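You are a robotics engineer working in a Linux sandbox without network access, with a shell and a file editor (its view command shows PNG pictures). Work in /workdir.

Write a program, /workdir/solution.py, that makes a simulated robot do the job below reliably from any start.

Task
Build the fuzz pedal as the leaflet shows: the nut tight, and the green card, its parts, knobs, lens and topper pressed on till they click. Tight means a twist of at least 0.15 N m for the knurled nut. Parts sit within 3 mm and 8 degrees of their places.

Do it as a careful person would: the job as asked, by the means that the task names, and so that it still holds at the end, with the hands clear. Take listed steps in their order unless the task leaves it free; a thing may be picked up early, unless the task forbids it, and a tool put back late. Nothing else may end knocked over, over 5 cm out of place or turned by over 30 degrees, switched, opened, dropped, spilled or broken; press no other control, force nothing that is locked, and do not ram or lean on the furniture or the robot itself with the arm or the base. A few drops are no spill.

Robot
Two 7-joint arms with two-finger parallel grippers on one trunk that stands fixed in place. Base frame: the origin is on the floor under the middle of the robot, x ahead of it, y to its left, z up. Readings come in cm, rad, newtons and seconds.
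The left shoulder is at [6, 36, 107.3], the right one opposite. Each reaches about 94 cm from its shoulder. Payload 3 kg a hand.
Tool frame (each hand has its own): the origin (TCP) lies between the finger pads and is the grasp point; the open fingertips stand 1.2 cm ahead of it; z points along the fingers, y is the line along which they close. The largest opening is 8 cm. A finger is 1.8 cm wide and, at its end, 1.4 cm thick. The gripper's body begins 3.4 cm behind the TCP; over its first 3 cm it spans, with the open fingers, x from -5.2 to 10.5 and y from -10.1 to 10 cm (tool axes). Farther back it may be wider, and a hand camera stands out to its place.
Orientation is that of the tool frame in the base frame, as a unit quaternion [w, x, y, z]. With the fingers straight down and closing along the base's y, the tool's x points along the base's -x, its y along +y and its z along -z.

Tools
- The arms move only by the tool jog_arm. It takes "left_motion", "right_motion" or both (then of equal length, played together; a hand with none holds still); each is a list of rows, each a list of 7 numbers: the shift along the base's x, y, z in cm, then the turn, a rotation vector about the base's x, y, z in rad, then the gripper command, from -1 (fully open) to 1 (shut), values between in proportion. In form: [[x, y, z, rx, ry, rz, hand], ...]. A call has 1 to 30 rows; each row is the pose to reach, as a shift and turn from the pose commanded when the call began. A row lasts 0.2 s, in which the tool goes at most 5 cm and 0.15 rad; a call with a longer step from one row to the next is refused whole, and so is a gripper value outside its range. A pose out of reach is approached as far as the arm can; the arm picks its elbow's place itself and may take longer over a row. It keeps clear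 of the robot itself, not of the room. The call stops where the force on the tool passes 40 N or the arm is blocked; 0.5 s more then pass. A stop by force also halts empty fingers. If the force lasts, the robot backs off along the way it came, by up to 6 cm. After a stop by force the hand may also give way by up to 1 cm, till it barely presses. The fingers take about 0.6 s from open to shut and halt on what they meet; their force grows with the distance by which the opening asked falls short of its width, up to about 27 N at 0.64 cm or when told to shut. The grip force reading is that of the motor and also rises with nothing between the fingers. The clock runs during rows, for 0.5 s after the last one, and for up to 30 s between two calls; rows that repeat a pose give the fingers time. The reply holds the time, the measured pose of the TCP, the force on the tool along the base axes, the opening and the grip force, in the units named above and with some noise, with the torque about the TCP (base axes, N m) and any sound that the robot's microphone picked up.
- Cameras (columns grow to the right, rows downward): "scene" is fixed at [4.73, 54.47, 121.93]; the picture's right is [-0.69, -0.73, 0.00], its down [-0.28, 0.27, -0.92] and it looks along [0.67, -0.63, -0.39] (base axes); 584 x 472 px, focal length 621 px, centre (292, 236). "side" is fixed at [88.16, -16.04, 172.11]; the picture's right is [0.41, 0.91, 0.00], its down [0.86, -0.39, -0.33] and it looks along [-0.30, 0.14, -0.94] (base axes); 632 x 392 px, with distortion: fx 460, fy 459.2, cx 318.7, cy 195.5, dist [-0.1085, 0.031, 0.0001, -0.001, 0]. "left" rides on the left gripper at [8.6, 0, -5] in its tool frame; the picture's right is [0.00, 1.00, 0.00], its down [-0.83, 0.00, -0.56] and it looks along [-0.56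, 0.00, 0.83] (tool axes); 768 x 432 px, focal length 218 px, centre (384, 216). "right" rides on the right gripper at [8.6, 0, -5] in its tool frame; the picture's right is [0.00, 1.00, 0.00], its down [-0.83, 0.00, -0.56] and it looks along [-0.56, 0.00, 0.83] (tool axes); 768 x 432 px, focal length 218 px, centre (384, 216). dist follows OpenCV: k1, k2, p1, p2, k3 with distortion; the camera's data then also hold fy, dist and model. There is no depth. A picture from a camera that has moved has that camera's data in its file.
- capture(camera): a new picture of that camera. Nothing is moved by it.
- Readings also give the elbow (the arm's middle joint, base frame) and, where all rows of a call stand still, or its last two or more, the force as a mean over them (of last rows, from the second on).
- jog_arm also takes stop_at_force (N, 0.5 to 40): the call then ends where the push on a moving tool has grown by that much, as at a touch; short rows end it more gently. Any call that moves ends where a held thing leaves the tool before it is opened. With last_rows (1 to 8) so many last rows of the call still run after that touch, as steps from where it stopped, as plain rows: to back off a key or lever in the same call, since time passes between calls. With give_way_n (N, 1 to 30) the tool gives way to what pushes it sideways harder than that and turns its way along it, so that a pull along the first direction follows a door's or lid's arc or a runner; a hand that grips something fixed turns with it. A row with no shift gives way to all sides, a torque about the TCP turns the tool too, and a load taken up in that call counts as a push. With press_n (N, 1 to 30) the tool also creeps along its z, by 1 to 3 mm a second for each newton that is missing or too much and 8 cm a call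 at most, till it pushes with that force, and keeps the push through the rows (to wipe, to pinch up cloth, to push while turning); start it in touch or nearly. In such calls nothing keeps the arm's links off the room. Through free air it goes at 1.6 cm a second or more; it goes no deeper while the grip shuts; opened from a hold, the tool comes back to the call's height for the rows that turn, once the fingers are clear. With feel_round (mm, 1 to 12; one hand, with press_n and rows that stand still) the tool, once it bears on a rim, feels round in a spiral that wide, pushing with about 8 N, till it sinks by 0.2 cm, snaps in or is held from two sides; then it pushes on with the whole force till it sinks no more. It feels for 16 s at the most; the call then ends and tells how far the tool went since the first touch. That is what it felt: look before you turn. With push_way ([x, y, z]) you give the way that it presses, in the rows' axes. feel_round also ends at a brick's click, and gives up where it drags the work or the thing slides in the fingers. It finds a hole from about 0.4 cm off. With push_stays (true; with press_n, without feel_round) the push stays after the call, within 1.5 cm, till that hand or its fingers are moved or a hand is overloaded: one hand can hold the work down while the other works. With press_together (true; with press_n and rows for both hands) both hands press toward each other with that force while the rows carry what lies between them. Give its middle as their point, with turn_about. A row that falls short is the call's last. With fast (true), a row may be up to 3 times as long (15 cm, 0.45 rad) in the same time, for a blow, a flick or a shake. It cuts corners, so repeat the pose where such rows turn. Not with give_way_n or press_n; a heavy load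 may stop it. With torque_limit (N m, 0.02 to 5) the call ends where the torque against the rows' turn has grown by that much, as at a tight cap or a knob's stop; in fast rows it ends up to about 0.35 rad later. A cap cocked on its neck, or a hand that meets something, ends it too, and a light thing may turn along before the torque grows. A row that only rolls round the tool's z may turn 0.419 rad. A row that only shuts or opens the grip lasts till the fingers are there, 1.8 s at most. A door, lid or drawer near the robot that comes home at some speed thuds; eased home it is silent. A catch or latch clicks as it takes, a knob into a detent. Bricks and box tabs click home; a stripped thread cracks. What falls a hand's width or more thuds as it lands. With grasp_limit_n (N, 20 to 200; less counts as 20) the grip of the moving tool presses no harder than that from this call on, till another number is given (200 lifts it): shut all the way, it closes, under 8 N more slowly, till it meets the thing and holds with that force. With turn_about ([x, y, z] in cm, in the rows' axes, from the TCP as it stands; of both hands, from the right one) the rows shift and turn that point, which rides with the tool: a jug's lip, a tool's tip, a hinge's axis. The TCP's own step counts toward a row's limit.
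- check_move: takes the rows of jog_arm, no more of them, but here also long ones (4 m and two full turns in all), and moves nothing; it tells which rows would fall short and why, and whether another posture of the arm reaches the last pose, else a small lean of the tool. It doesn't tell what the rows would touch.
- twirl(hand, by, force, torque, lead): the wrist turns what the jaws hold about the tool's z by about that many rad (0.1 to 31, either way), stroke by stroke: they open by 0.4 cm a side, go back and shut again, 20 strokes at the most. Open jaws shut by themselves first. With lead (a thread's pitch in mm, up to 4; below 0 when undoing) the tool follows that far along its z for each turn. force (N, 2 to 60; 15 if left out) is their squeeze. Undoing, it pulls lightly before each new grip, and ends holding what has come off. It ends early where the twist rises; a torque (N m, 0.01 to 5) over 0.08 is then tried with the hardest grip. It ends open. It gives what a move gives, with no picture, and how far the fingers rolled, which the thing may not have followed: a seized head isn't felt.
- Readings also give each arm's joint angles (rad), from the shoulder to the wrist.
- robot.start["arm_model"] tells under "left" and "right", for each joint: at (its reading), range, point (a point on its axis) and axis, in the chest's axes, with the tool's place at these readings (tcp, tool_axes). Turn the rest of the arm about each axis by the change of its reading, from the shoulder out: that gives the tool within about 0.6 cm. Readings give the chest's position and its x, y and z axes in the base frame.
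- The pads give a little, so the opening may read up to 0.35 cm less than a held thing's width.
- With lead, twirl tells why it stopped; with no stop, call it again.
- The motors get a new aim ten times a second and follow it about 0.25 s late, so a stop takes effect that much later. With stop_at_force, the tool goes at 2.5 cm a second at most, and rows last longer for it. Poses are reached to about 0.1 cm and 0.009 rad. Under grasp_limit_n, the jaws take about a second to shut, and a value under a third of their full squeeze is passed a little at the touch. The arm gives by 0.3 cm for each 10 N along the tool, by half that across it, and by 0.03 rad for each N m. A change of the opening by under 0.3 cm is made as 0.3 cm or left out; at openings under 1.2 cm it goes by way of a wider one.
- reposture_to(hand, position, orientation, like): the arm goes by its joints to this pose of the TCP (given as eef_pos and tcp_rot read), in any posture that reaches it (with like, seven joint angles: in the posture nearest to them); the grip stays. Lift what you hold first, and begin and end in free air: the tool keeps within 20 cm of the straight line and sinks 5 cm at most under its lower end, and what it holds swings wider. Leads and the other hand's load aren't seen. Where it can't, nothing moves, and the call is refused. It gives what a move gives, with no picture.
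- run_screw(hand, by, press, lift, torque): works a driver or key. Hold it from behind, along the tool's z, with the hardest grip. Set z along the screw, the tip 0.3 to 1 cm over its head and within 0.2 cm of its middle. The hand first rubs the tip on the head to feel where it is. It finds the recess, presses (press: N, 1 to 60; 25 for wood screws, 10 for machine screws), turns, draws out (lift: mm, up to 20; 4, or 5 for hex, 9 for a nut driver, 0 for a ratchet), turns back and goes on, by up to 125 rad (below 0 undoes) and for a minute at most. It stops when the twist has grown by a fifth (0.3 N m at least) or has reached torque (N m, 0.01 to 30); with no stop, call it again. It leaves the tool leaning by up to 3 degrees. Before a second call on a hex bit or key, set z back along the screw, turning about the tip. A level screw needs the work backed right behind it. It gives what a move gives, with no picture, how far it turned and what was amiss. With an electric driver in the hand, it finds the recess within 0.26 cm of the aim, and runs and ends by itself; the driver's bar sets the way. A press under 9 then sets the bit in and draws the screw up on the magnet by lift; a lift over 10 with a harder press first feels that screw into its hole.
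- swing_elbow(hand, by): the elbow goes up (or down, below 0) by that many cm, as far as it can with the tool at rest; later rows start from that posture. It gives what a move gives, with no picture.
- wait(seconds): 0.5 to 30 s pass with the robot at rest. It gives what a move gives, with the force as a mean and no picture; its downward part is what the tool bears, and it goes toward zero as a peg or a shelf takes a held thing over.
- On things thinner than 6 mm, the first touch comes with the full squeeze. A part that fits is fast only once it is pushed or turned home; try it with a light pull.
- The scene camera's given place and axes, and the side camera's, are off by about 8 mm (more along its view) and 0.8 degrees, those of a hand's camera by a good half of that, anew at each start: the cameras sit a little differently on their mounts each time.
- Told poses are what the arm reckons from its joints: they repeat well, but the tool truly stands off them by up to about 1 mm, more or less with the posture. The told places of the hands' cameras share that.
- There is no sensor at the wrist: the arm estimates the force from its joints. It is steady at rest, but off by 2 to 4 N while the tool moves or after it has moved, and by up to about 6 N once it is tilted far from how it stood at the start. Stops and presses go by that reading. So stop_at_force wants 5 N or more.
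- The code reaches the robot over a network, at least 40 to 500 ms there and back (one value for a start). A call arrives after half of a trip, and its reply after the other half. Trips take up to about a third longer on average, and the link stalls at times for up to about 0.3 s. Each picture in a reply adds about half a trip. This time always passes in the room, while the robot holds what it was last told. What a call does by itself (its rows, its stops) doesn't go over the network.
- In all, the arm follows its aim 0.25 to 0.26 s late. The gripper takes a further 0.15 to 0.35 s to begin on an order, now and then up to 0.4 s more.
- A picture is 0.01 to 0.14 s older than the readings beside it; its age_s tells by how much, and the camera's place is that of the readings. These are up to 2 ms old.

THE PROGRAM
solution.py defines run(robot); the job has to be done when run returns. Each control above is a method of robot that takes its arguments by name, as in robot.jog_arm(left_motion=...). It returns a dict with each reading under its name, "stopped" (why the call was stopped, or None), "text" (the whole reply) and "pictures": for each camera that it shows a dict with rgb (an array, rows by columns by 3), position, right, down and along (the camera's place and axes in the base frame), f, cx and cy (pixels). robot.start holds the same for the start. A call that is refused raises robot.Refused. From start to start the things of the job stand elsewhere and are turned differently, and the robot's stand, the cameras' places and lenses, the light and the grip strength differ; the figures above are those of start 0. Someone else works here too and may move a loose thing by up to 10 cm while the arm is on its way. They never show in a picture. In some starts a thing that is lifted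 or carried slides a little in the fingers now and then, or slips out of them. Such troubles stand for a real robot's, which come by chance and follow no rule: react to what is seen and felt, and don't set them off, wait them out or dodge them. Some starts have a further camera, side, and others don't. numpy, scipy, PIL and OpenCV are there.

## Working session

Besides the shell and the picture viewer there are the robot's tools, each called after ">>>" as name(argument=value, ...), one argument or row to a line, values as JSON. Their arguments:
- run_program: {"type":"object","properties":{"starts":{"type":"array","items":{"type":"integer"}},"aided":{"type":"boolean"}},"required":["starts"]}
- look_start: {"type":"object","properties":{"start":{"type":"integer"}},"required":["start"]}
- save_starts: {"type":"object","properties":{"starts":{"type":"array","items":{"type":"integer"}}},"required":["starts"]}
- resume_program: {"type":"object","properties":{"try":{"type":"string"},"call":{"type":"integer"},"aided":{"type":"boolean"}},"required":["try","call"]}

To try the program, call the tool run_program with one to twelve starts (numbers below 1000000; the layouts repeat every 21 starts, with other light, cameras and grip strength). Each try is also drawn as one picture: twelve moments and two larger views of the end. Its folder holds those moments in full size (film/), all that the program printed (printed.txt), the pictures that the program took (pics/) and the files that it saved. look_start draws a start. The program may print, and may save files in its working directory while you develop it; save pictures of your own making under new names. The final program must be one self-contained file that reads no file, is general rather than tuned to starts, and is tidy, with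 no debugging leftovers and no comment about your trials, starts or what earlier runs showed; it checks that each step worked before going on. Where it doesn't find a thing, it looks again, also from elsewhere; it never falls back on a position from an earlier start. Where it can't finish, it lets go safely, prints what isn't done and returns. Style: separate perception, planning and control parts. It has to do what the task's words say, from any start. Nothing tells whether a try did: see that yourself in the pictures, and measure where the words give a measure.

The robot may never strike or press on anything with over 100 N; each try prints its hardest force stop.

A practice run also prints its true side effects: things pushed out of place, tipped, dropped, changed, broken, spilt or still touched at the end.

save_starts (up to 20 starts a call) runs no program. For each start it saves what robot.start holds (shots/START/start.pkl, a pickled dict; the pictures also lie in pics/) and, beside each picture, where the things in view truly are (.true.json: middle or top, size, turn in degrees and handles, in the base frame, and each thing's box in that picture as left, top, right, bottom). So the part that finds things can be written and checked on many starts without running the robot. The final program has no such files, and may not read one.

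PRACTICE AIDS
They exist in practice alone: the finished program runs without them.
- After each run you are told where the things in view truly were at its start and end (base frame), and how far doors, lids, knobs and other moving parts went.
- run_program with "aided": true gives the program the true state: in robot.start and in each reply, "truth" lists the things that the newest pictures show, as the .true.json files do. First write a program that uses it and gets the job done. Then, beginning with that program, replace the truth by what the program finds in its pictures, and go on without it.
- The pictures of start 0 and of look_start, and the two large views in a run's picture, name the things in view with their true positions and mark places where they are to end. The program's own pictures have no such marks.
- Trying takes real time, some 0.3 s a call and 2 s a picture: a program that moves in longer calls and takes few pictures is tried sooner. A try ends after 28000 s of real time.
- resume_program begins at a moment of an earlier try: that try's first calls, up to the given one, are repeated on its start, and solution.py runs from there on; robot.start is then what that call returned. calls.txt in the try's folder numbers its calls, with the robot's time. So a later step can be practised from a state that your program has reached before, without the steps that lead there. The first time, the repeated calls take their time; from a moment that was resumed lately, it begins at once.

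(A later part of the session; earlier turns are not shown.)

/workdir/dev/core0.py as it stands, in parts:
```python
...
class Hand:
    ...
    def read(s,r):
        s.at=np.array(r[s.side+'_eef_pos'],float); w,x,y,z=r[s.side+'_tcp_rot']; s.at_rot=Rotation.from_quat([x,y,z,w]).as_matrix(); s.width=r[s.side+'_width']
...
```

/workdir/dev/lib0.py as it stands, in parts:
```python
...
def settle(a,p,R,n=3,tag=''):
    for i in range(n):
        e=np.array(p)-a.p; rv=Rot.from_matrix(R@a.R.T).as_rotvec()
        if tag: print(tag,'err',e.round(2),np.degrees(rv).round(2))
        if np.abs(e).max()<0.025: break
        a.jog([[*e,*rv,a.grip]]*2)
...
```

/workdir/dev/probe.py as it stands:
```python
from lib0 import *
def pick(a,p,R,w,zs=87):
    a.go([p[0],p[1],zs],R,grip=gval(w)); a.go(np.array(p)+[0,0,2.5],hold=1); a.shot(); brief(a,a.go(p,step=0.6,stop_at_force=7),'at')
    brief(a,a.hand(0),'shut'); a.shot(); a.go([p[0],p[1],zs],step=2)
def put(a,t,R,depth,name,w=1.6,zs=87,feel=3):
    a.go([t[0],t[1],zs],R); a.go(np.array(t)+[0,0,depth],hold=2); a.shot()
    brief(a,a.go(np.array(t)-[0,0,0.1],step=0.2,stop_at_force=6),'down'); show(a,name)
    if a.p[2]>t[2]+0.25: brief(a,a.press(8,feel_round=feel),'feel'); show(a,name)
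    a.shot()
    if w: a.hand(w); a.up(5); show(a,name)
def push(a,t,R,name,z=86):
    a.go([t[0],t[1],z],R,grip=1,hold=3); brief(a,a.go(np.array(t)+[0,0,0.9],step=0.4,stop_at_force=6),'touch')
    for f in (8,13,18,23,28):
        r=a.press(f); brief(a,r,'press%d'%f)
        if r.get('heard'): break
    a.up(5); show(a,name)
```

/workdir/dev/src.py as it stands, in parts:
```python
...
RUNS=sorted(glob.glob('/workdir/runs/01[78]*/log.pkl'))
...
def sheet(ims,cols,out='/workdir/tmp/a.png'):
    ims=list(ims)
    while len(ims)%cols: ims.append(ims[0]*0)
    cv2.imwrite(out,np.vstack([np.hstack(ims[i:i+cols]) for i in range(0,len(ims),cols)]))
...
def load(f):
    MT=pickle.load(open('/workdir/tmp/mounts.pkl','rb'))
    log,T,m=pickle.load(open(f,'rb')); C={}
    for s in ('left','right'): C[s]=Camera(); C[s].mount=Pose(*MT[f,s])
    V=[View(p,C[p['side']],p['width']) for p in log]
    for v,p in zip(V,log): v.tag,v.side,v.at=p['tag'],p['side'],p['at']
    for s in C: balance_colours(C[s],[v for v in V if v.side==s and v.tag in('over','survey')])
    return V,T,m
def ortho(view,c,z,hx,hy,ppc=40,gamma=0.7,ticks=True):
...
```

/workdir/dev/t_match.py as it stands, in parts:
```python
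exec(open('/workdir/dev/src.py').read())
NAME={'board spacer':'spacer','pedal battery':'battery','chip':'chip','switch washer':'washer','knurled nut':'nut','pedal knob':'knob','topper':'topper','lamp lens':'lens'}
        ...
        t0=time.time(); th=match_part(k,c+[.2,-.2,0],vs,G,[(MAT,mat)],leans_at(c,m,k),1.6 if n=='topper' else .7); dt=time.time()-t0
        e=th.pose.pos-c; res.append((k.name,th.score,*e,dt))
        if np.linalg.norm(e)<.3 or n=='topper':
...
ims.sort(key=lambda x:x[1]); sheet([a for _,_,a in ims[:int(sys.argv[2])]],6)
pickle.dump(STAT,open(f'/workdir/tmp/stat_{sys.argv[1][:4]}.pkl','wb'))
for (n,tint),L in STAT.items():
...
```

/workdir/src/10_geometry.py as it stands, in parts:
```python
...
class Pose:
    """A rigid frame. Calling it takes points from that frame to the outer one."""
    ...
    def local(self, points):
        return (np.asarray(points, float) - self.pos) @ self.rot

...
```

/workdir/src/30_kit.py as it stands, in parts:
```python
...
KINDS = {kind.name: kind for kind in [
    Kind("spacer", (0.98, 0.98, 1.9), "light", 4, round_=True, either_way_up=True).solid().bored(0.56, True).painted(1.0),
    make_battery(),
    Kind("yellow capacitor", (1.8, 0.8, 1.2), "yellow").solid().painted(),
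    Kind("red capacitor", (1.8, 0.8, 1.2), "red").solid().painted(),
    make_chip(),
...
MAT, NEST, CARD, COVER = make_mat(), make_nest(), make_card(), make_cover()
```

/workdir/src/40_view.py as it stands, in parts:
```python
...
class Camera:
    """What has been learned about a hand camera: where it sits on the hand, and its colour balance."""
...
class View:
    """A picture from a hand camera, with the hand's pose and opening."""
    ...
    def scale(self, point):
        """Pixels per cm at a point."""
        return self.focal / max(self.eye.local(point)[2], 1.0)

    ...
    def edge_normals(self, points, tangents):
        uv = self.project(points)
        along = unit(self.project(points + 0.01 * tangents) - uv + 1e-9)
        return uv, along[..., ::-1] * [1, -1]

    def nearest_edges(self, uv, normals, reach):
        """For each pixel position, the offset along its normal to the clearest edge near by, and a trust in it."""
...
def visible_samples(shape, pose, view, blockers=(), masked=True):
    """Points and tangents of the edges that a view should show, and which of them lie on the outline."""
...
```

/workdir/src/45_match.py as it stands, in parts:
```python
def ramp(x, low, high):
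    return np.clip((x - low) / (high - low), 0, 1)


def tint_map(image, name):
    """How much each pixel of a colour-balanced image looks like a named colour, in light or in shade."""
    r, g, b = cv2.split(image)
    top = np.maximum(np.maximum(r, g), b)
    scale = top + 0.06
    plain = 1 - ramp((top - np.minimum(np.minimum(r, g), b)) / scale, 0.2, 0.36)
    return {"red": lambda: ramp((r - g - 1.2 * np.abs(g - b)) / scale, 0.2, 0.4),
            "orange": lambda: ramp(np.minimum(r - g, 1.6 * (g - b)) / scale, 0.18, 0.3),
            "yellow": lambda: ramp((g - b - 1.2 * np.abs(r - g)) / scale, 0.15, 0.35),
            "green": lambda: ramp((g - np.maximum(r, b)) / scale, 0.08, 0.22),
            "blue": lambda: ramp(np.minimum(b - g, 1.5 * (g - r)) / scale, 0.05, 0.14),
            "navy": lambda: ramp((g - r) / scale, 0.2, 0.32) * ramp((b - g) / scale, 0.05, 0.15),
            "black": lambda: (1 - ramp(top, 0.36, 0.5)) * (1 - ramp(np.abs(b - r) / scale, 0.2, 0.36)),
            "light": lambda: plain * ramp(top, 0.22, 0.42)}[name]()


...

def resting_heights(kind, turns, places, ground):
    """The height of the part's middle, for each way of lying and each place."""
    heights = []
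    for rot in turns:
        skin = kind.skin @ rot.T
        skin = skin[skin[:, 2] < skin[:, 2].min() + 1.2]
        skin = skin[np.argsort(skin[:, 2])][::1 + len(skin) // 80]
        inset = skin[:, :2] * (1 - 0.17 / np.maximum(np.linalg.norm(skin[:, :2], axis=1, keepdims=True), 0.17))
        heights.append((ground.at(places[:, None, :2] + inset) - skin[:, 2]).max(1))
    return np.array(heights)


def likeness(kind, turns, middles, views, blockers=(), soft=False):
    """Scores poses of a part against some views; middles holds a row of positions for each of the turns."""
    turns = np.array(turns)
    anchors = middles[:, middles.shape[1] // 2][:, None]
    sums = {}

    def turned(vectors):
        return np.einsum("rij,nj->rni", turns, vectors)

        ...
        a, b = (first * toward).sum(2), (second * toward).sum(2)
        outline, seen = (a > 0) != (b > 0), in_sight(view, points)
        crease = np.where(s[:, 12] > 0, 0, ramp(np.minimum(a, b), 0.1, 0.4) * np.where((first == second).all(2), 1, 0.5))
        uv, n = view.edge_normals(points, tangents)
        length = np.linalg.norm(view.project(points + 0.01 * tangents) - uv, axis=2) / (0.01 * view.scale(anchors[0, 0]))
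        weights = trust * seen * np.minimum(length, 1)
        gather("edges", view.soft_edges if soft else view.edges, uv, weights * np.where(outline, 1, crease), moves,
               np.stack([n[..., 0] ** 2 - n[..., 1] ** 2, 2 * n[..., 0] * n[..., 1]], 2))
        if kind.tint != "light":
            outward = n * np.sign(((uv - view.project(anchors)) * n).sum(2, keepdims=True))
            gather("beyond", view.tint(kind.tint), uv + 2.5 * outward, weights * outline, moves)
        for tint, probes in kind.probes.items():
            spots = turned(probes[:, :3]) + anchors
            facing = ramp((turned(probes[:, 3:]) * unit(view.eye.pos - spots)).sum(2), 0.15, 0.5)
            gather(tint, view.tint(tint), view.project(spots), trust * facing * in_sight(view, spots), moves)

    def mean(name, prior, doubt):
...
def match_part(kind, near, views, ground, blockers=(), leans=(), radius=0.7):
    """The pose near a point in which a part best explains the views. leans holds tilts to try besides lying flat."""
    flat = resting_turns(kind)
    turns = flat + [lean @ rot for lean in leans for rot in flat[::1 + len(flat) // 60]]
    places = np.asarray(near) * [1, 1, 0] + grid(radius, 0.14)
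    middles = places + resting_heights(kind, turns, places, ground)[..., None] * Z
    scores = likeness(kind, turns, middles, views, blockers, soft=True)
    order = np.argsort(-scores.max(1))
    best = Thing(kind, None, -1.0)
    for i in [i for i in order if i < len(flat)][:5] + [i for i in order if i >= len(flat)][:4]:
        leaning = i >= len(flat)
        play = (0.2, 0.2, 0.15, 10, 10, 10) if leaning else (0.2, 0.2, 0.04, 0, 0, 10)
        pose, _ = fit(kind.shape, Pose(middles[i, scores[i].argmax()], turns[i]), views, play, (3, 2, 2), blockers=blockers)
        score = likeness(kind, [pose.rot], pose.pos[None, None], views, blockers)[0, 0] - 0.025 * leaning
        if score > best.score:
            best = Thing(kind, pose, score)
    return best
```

View /workdir/tmp/a.png

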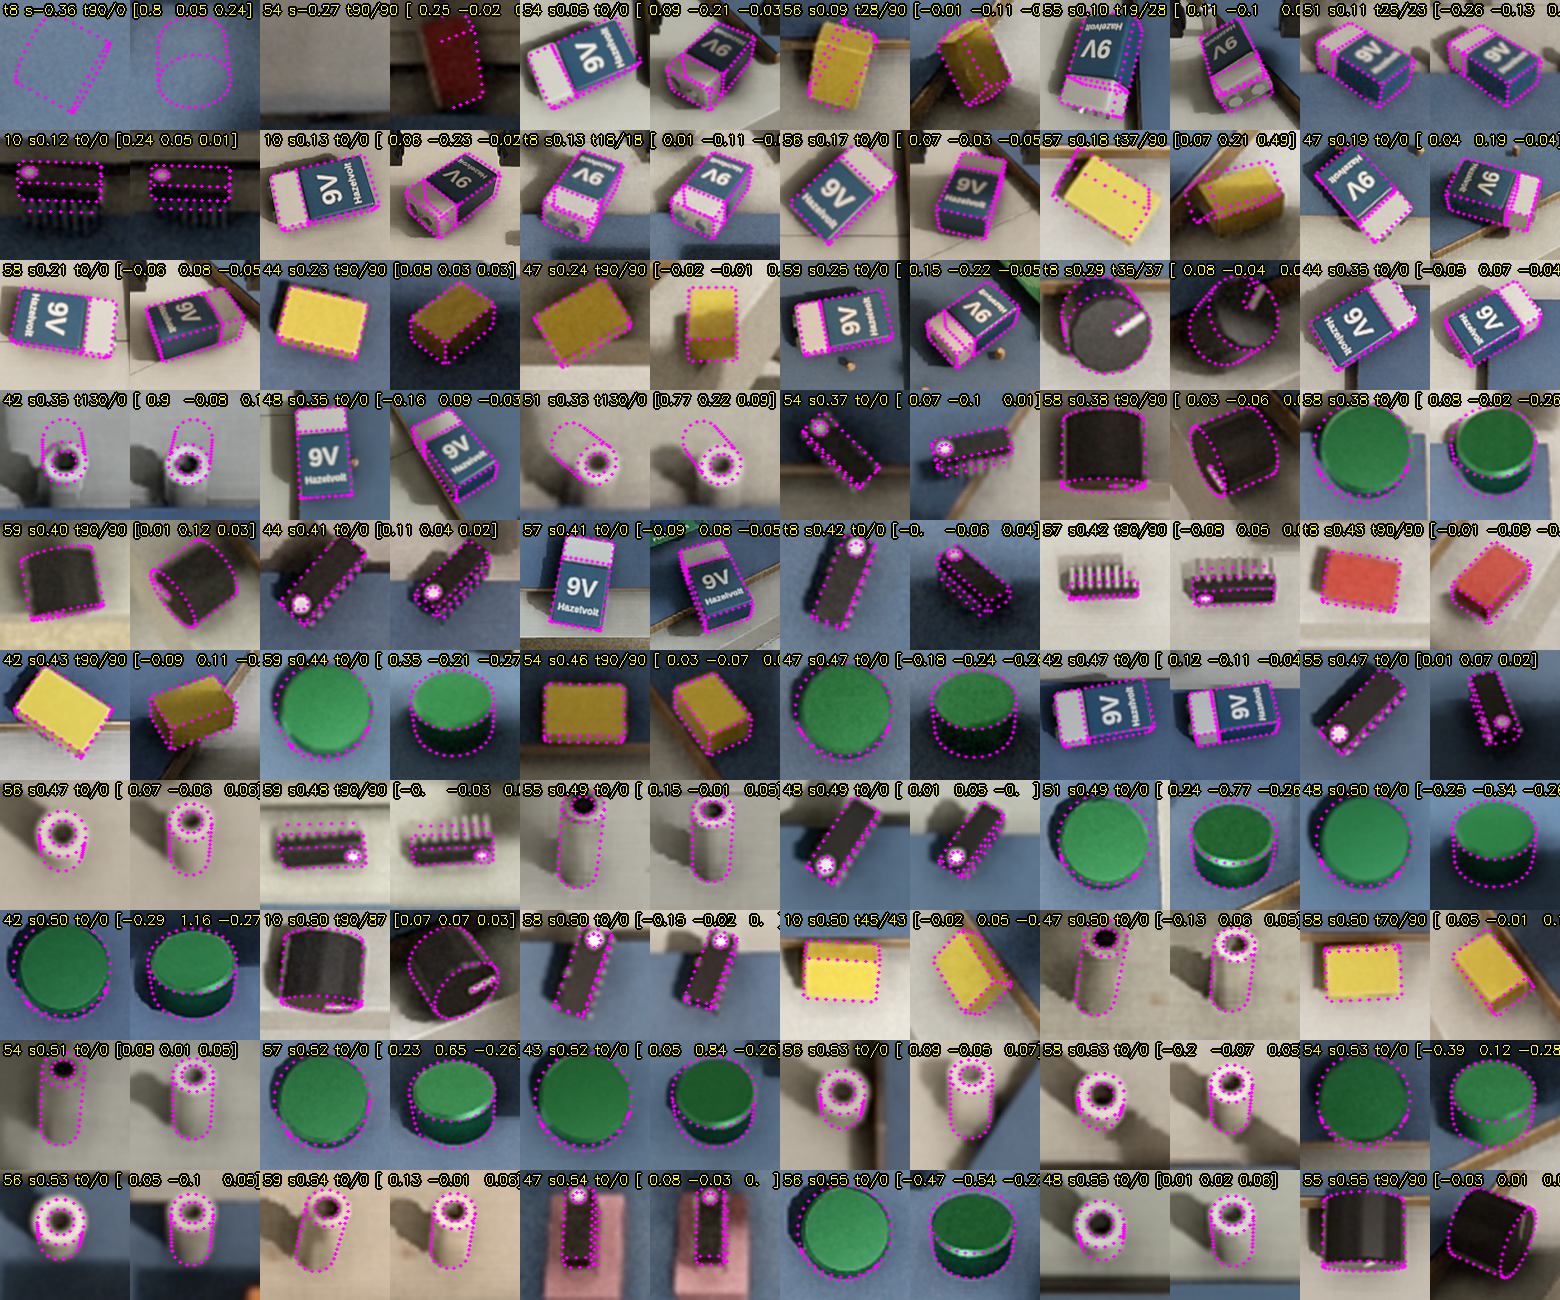

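```bash
cd /workdir && python - <<'E'
s=open('src/45_match.py').read()
s=s.replace('''ramp((g - b - 1.2 * np.abs(r - g)) / scale, 0.15, 0.35)''','''ramp((g - b - 0.8 * np.abs(r - g)) / scale, 0.14, 0.28)''')
s=s.replace('''            "navy": lambda: ramp((g - r) / scale, 0.2, 0.32) * ramp((b - g) / scale, 0.05, 0.15),\n''','')
s=s.replace('''(1 - ramp(np.abs(b - r) / scale, 0.2, 0.36))''','''(1 - ramp(np.abs(b - r) / scale, 0.2, 0.32))''')
s=s.replace('''if kind.tint != "light":''','''if kind.tint not in ("light", "blue"):''')
a=s.index('def resting_heights'); b=s.index('def likeness')
s=s[:a]+'''def settle(kind, rot, places, ground):
    """The height of a turned part's middle at each place, and whether it would bear on two levels there."""
    skin = kind.skin @ rot.T
    skin = skin[skin[:, 2] < skin[:, 2].min() + 1.3]
    skin = skin[np.argsort(skin[:, 2])][::1 + len(skin) // 120]
    inset = skin[:, :2] * (1 - 0.17 / np.maximum(np.linalg.norm(skin[:, :2], axis=1, keepdims=True), 0.17))
    under = ground.at(places[:, None, :2] + inset)
    heights = (under - skin[:, 2]).max(1)
    touching = heights[:, None] + skin[:, 2] - under < 0.25
    step = np.where(touching, under, 0).max(1) - np.where(touching, under, np.inf).min(1)
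    beside = ground.at(places[:, None, :2] + 1.15 * skin[:, :2]) > heights[:, None] + skin[:, 2]
    return heights, (step > 0.25) | (beside.any(1) & (heights + skin[0, 2] - under[:, 0] < 0.1))


'''+s[b:]
s=s.replace('''    middles = places + resting_heights(kind, turns, places, ground)[..., None] * Z
    scores = likeness(kind, turns, middles, views, blockers, soft=True)
''','''    heights, propped = map(np.array, zip(*(settle(kind, rot, places, ground) for rot in turns)))
    middles = places + heights[..., None] * Z
    scores = likeness(kind, turns, middles, views, blockers, soft=True)
    scores[len(flat):] -= ~propped[len(flat):]
''')
s=s.replace("        leaning = i >= len(flat)\n","        leaning = i >= len(flat)\n        if leaning and not propped[i].any():\n            continue\n")
open('src/45_match.py','w').write(s)
s=open('src/30_kit.py').read()
s=s.replace('"navy"','"blue"')
open('src/30_kit.py','w').write(s)
s=open('dev/t_match.py').read()
s=s.replace("        e=th.pose.pos-c;","        FITS.append((f,[V.index(u) for u in vs],k.name,th.pose.pos,th.pose.rot,th.score))\n        e=th.pose.pos-c;").replace("STAT={}","STAT={}; FITS=[]")
s=s[:s.index('pickle.dump(STAT')]+"pickle.dump(FITS,open('/workdir/tmp/fits.pkl','wb'))\n"
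open('dev/t_match.py','w').write(s)
E
python dev/t_match.py capac,chip,lens,knob,nut,topper,washer,spacer,batt 24
cat > tmp/t.py <<'E'
exec(open('/workdir/dev/src.py').read())
F=pickle.load(open('tmp/fits.pkl','rb')); acc={}
for f in RUNS:
    V,T,m=load(f)
    for g,ids,n,pos,rot,sc in F:
        if g!=f or sc<.3: continue
        k=KINDS[n]; s=k.shape; vs=[V[i] for i in ids]+[u for u in V if u.tag=='survey' and u.side==V[ids[0]].side and u.scale(pos)>10]
        pose,_=fit(s,Pose(pos,rot),vs,(.2,.2,.2,0,0,5),(3,2,2),blockers=[(MAT,Pose(m))])
        JJ=[]
        for v in vs:
            P,Tg,_=visible_samples(s,pose,v,[(MAT,Pose(m))])
            if not len(P): continue
            uv,nn=v.edge_normals(P,Tg); off,tr=v.nearest_edges(uv,nn,3)
            q=v.eye.local(P); pull=np.column_stack([nn,-(nn*q[:,:2]).sum(1)/q[:,2]])*v.focal/q[:,2:]@v.eye.rot.T@pose.rot
            L=pose.local(P); G=pull*L/k.size
            JJ.append(np.column_stack([G,pull,off,tr]))
        J=np.vstack(JJ); x=np.zeros(6)
        for _ in range(8):
            r=J[:,6]-J[:,:6]@x; w=J[:,7]/(1+(r/.6)**2)**1.5
            x=np.linalg.solve(J[:,:6].T@(J[:,:6]*w[:,None])+np.eye(6)*10,J[:,:6].T@(w*J[:,6]))
        acc.setdefault(n,[]).append(np.r_[k.size+x[:3],pose(x[3:])[2]%1 if pose.tilt<3 else np.nan])
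for n,a in acc.items(): print(n,KINDS[n].size,np.nanmedian(a,0),np.nanstd(a,0))
E
python tmp/t.py
```

```text
spacer 56 score [0.21 0.52 0.67] err med [ 0.01  -0.016  0.06 ] max [0.515 0.139 1.037] t 0.1
battery 14 score [0.33 0.4  0.59] err med [-0.05  -0.025 -0.032] max [0.228 0.234 0.084] t 0.19
yellow capacitor 15 score [-0.27  0.32  0.61] err med [-0.009 -0.013 -0.009] max [0.252 0.113 0.071] t 0.14
red capacitor 13 score [0.43 0.57 0.64] err med [-0.016 -0.005 -0.012] max [0.102 0.136 0.035] t 0.11
chip 14 score [0.12 0.4  0.49] err med [ 0.013 -0.024  0.008] max [0.239 0.145 0.037] t 0.22
washer 14 score [0.89 0.89 0.98] err med [-0.015 -0.025  0.061] max [0.119 0.123 0.125] t 0.05
nut 14 score [0.61 0.67 0.86] err med [ 0.011  0.006 -0.009] max [0.094 0.11  0.045] t 0.06
knob 42 score [-0.36  0.51  0.7 ] err med [-0.009  0.008  0.033] max [0.796 0.14  0.239] t 0.31
topper 12 score [0.38 0.45 0.51] err med [ 0.037 -0.113 -0.263] max [0.468 1.164 0.275] t 0.13
lens 14 score [0.57 0.59 0.65] err med [-0.01  -0.006  0.042] max [0.135 0.128 0.062] t 0.1
battery [4.65 2.6  1.74] [4.633 2.573 1.635 0.931] [0.133 0.024 0.058 0.052]
spacer [0.98 0.98 1.9 ] [0.998 1.015 1.884 0.058] [0.043 0.017 0.028 0.403]
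washer [2.4 2.4 0.3] [2.459 2.46  0.265 0.081] [0.015 0.012 0.019 0.239]
red capacitor [1.8 0.8 1.2] [1.759 0.724 1.171 0.625] [0.013 0.042 0.039 0.032]
yellow capacitor [1.8 0.8 1.2] [1.772 0.77  1.161 0.64 ] [0.021 0.036 0.031 0.03 ]
nut [2.6 2.6 0.8] [2.597 2.6   0.766 0.406] [0.023 0.012 0.02  0.047]
knob [1.88 1.88 1.5 ] [1.836 1.852 1.442 0.73 ] [0.029 0.037 0.046 0.051]
lens [1.3 1.3 1.1] [1.275 1.299 0.993 0.504] [0.019 0.019 0.054 0.056]
chip [1.96 0.8  0.8 ] [1.984 0.761 0.658 0.516] [0.03  0.034 0.062 0.151]
topper [2.3 2.3 1.1] [2.222 2.219 1.003 0.504] [0.021 0.014 0.034 0.054]
```

View /workdir/tmp/a.png

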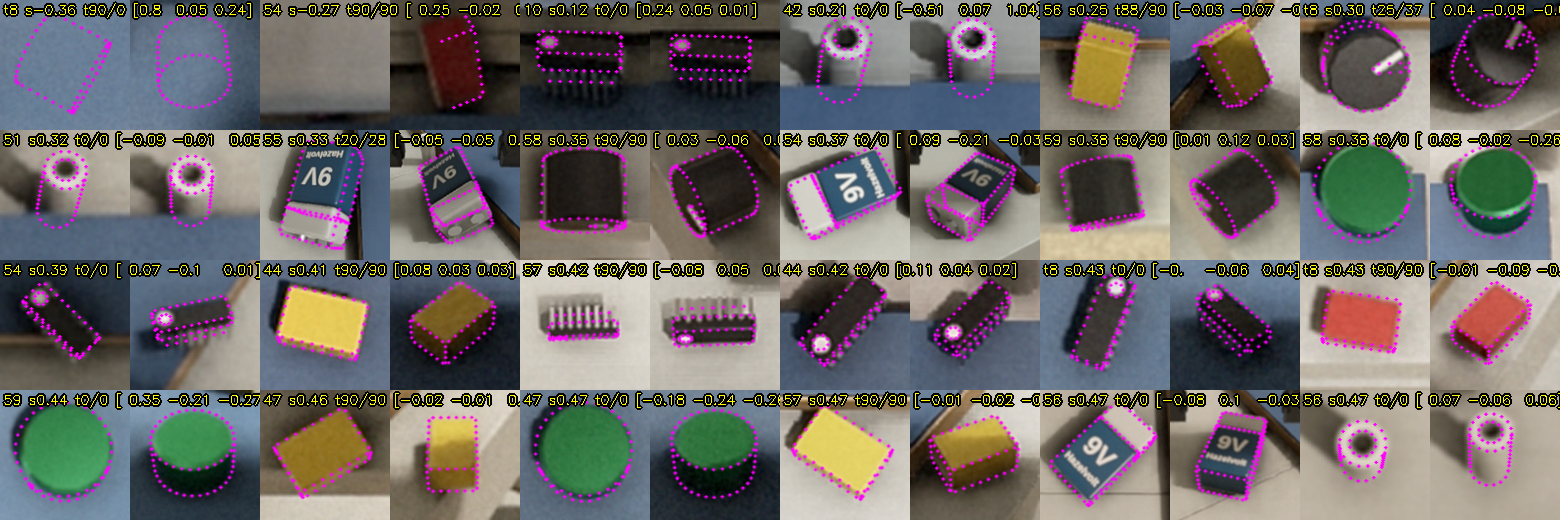

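```bash
cd /workdir && cat dev/core0.py | sed -n 1,200p; sed -n 1,40p dev/collect.py
```

```text
import numpy as np, cv2, pickle
from scipy.spatial.transform import Rotation
UP=np.array([0,0,1.]); SHOULDER={'left':np.array([6,36,107.3]),'right':np.array([6,-36,107.3])}
MOUNT=np.array([8.6,0,-5.])
def turn(v): return Rotation.from_rotvec(v).as_matrix()
def tool(yaw,pitch=0): return turn([0,0,np.radians(yaw)])@turn([0,np.radians(pitch),0])@np.diag([-1.,1,-1])
def stretch(side,pos,rot):
    w=pos-20.7*rot[:,2]-SHOULDER[side]; along=w@rot[:,2]
    return np.hypot(np.linalg.norm(w-along*rot[:,2])-8.8,along)
class Hand:
    def __init__(s,robot,side):
        s.robot,s.side=robot,side; s.read(robot.start); s.pos,s.rot=s.at.copy(),s.at_rot; s.grip=-1.; s.yaw=s.pitch=0.
    def read(s,r):
        s.at=np.array(r[s.side+'_eef_pos'],float); w,x,y,z=r[s.side+'_tcp_rot']; s.at_rot=Rotation.from_quat([x,y,z,w]).as_matrix(); s.width=r[s.side+'_width']
    def go(s,way,hold=1,width=None):
        if width is not None: s.grip=1-width/4
        poses=[]; a=np.array([*s.pos,s.yaw,s.pitch])
        for b in way:
            b=np.array(b,float); n=int(max(1,np.ceil(np.linalg.norm(b[:3]-a[:3])/4.5),np.ceil(np.linalg.norm(b[3:]-a[3:])/8)))
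            poses+=[a+(b-a)*i/n for i in range(1,n+1)]; a=b
        poses+=[a]*hold
        for i in range(0,len(poses),30):
            part=poses[i:i+30]
            rows=[[*map(float,q[:3]-s.pos),*map(float,Rotation.from_matrix(tool(*q[3:])@s.rot.T).as_rotvec()),s.grip] for q in part]
            r=s.robot.jog_arm(**{s.side+'_motion':rows}); s.read(r)
            s.pos,s.rot=part[-1][:3],tool(*part[-1][3:]); s.yaw,s.pitch=part[-1][3:]
            if r['stopped'] or 'out of reach' in r['text']:
                print('STOP',r['stopped'],a); s.pos,s.rot=s.at.copy(),s.at_rot
    def look(s,log,tag):
        r=s.robot.capture(camera=s.side); p=dict(r['pictures'][s.side])
        p.update(tag=tag,side=s.side,width=s.width,at=s.at,at_rot=s.at_rot,cmd=s.pos,truth=r.get('truth')); log.append(p); return p
import sys; sys.path.insert(0,'/workdir/dev')
from core0 import *
def run(robot):
    H={s:Hand(robot,s) for s in ('left','right')}; log=[]; T={}
    rng=np.random.default_rng(1)
    def note(tr):
        for t in tr or []: T[(t['name'],tuple(t.get('centre',t.get('top'))))]=t
    note(robot.start['truth'])
    def view(h,cam,yaw,pitch,tag,width=None,lift=None):
        R=tool(yaw,pitch); p=np.array(cam,float)-R@MOUNT
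        while stretch(h.side,p,R)>69.5:
            d=SHOULDER[h.side]-p; d[2]=0; p+=0.5*d/np.linalg.norm(d)
        way=[[*p,yaw,pitch]]
        if lift: way=[[*h.pos[:2],lift,h.yaw,h.pitch],[*p[:2],lift,yaw,pitch]]+way
        h.go(way,hold=2,width=width); q=h.look(log,tag); note(q['truth'])
    H['right'].go([[42,-52,102,0,0]]); H['left'].go([[50,18,104,0,0]],hold=2); note(H['left'].look(log,'over')['truth'])
    card=[t for t in T.values() if 'card' in t['name']][0]['centre']; m=np.array([card[0],card[1]-19.2,76])
    for side,ys in (('left',(38,26,14)),('right',(-3,-16,-29))):
        h=H[side]
        if side=='right': h.go([[50,-22,104,0,0]],hold=2); note(h.look(log,'over')['truth'])
        for x,yy,w in ((-8,ys,8),(5,ys[::-1],3)):
            for y in yy: view(h,m+[x,y,17],0,20,'survey',w)
        # turned views for checking the calibration
        c=m+([-2,14,0] if side=='left' else [-2,-3,0])
        for yaw in ((60,-60,-120,-180) if side=='left' else (-60,60,120,180)):
            R=tool(yaw,0); view(h,c+[0,0,9]+R@MOUNT,yaw,0,'turn',5.5)
        h.go([[*h.pos,0,0]])
        if side=='right':
            G=[]
            for p in log[-10:-4]:
                a=cv2.GaussianBlur(p['rgb'].astype(np.float32),(0,0),1.5); g=(a[...,1]-np.maximum(a[...,0],a[...,2]))/(a[...,1]+20)>0.15
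                v,u=np.nonzero(g); d=np.outer((u-383.5)/p['f'],p['right'])+np.outer((v-215.5)/p['f'],p['down'])+p['along']
                X=p['position']+d*((76.8-p['position'][2])/d[:,2:]); ok=(abs(X[:,0]-m[0])<14)&(X[:,1]<m[1]-4)&(X[:,1]>m[1]-38)&(d[:,2]<0)
                if ok.sum()>60: G.append(np.median(X[ok],0))
            if G: note([dict(name='topper',centre=list(np.median(G,0).round(1)),yaw=0,tilt=0,size=[2.2,2.2,1.3])])
        for t in list(T.values()):
            c=np.array(t.get('centre',t.get('top')),float)
            if (c[1]>m[1])!=(side=='left') or any(k in t['name'] for k in ('card','cover','base')): continue
            s=76 if abs(c[0]-m[0])<11 and abs(c[1]-m[1])<32.8 else 75
            g=np.array([c[0],c[1],s]); far=c[0]-m[0]>6; near=abs(c[1]-m[1]-12)<22
```

```bash
cd /workdir && ls runs | tr '\n' ' '; ls runs/012*/pics | tail -5; ls runs/012*/film | head -20; grep -n "card" dev/probe.py | head -20; ls runs/008*/pics
```

```text
003_start3 004_start0 005_start0 006_start0 007_start3 008_start3 009_start3 010_start3 011_start3 012_start3 013_start1 014_start1 015_start1 016_start1 017_start10 017_start8 018_start42 018_start43 018_start44 018_start47 018_start48 018_start51 018_start54 018_start55 018_start56 018_start57 018_start58 018_start59 456_right.png
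459_right.json
459_right.png
463_right.json
463_right.png
00_303s.png
01_341s.png
02_360s.png
03_404s.png
04_449s.png
05_478s.png
06_536s.png
07_565s.png
08_655s.png
09_726s.png
10_766s.png
11_808s.png
155_left.json
155_left.png
167_side.json
167_side.png
168_left.json
168_left.png
```

```bash
cd /workdir && ls runs/009*/pics runs/010*/pics runs/011*/pics runs/012*/pics runs/015*/pics runs/014*/pics | tr '\n' ' '; python -c "
import cv2
a=cv2.imread('runs/012_start3/film/11_808s.png'); print(a.shape)"
```

```text
runs/009_start3/pics: 168_side.json 168_side.png 173_right.json 173_right.png 176_right.json 176_right.png 178_side.json 178_side.png 181_right.json 181_right.png 183_side.json 183_side.png 184_right.json 184_right.png 187_side.json 187_side.png 188_right.json 188_right.png 192_right.json 192_right.png 195_right.json 195_right.png 199_right.json 199_right.png 202_side.json 202_side.png 205_side.json 205_side.png 210_right.json 210_right.png 213_side.json 213_side.png 217_right.json 217_right.png 220_right.json 220_right.png 224_right.json 224_right.png 226_side.json 226_side.png 229_side.json 229_side.png 234_right.json 234_right.png 237_side.json 237_side.png 239_right.json 239_right.png  runs/010_start3/pics: 169_side.json 169_side.png 175_right.json 175_right.png 180_side.json 180_side.png 181_right.json 181_right.png 184_side.json 184_side.png 190_right.json 190_right.png 195_right.json 195_right.png 197_side.json 197_side.png 199_side.json 199_side.png 200_right.json 200_right.png 203_side.json 203_side.png 214_side.json 214_side.png 220_right.json 220_right.png 224_side.json 224_side.png 226_right.json 226_right.png 229_side.json 229_side.png 234_right.json 234_right.png 239_right.json 239_right.png 241_side.json 241_side.png 242_right.json 242_right.png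 245_side.json 245_side.png 256_side.json 256_side.png 262_right.json 262_right.png 266_right.json 266_right.png 268_side.json 268_side.png 269_right.json 269_right.png 272_side.json 272_side.png 281_side.json 281_side.png 283_right.json 283_right.png  runs/011_start3/pics: 244_side.json 244_side.png 245_right.json 245_right.png 248_side.json 248_side.png 258_side.json 258_side.png 261_right.json 261_right.png 264_right.json 264_right.png 274_left.json 274_left.png 277_left.json 277_left.png 281_left.json 281_left.png 285_side.json 285_side.png 287_side.json 287_side.png 288_left.json 288_left.png 291_side.json 291_side.png 293_left.json 293_left.png 298_right.json 298_right.png 301_right.json 301_right.png 305_right.json 305_right.png 307_side.json 307_side.png 308_right.json 308_right.png 311_side.json 311_side.png 315_right.json 315_right.png 318_right.json 318_right.png 322_right.json 322_right.png 324_side.json 324_side.png 327_side.json 327_side.png 328_right.json 328_right.png  runs/012_start3/pics: 330_right.json 330_right.png 333_side.json 333_side.png 334_right.json 334_right.png 337_side.json 337_side.png 340_side.json 340_side.png 343_side.json 343_side.png 345_side.json 345_side.png 348_side.json 348_side.png 350_side.json 350_side.png 351_right.json 351_right.png 354_right.json 354_right.png 357_right.json 357_right.png 360_right.json 360_right.png 364_right.json 364_right.png 367_side.json 367_side.png 368_right.json 368_right.png 371_side.json 371_side.png 380_side.json 380_side.png 383_right.json 383_right.png 386_right.json 386_right.png 391_right.json 391_right.png 393_side.json 393_side.png 395_side.json 395_side.png 396_right.json 396_right.png 399_side.json 399_side.png 406_side.json 406_side.png 410_right.json 410_right.png 413_right.json 413_right.png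 417_right.json 417_right.png 419_side.json 419_side.png 420_right.json 420_right.png 423_side.json 423_side.png 430_side.json 430_side.png 433_right.json 433_right.png 437_right.json 437_right.png 441_right.json 441_right.png 443_side.json 443_side.png 444_right.json 444_right.png 447_side.json 447_side.png 454_side.json 454_side.png 456_right.json 456_right.png 459_right.json 459_right.png 463_right.json 463_right.png  runs/014_start1/pics: 038_right.json 038_right.png 039_side.json 039_side.png 041_side.json 041_side.png 048_side.json 048_side.png 055_right.json 055_right.png 058_right.json 058_right.png 063_right.json 063_right.png 064_side.json 064_side.png 069_left.json 069_left.png 073_left.json 073_left.png 077_left.json 077_left.png 078_side.json 078_side.png 080_left.json 080_left.png 082_side.json 082_side.png 083_left.json 083_left.png 087_left.json 087_left.png 088_side.json 088_side.png  runs/015_start1/pics: 074_right.json 074_right.png 077_right.json 077_right.png 082_side.json 082_side.png 084_side.json 084_side.png 088_side.json 088_side.png 089_right.json 089_right.png 094_side.json 094_side.png 097_side.json 097_side.png 098_right.json 098_right.png 103_side.json 103_side.png 106_side.json 106_side.png 107_right.json 107_right.png 113_side.json 113_side.png 115_side.json 115_side.png (400, 640, 3)
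```

View /workdir/runs/012_start3/film/11_808s.png

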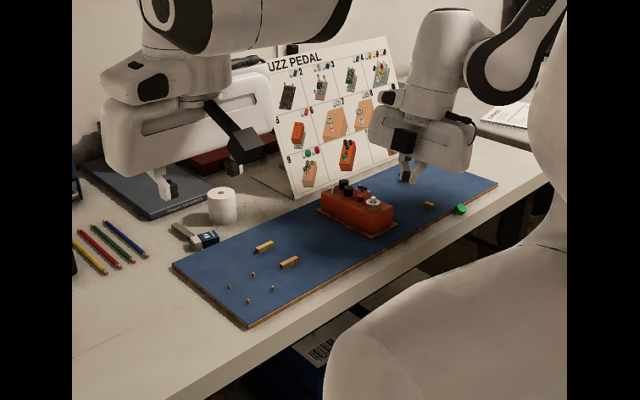

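```bash
cd /workdir && cat >> dev/src.py <<'E'
def pic(path,camera=None,opening=8):
    import json
    p=json.load(open(path[:-4]+'.json')); p['rgb']=cv2.imread(path)[...,::-1].copy()
    return View(p,camera or Camera(),opening)
E
cat runs/011_start3/pics/274_left.json | head -c 600; cat > tmp/t.py <<'E'
exec(open('/workdir/dev/src.py').read())
m=np.array([59.2,-7,76])
sheet([ortho(pic(f'runs/011_start3/pics/{n}_left.png'),m+[0,19.2,0],76.9,6,4,40,0.7) for n in (274,277,281,288,293)],5)
E
python tmp/t.py
```

```text
{"position": [50.7, 3.57, 86.74], "right": [0.0002, 1.0, -0.0013], "down": [0.8262, 0.0005, 0.5632], "along": [0.5632, -0.0012, -0.8262], "f": 218.1, "cx": 384.0, "cy": 216.0, "age_s": 0.033}
```

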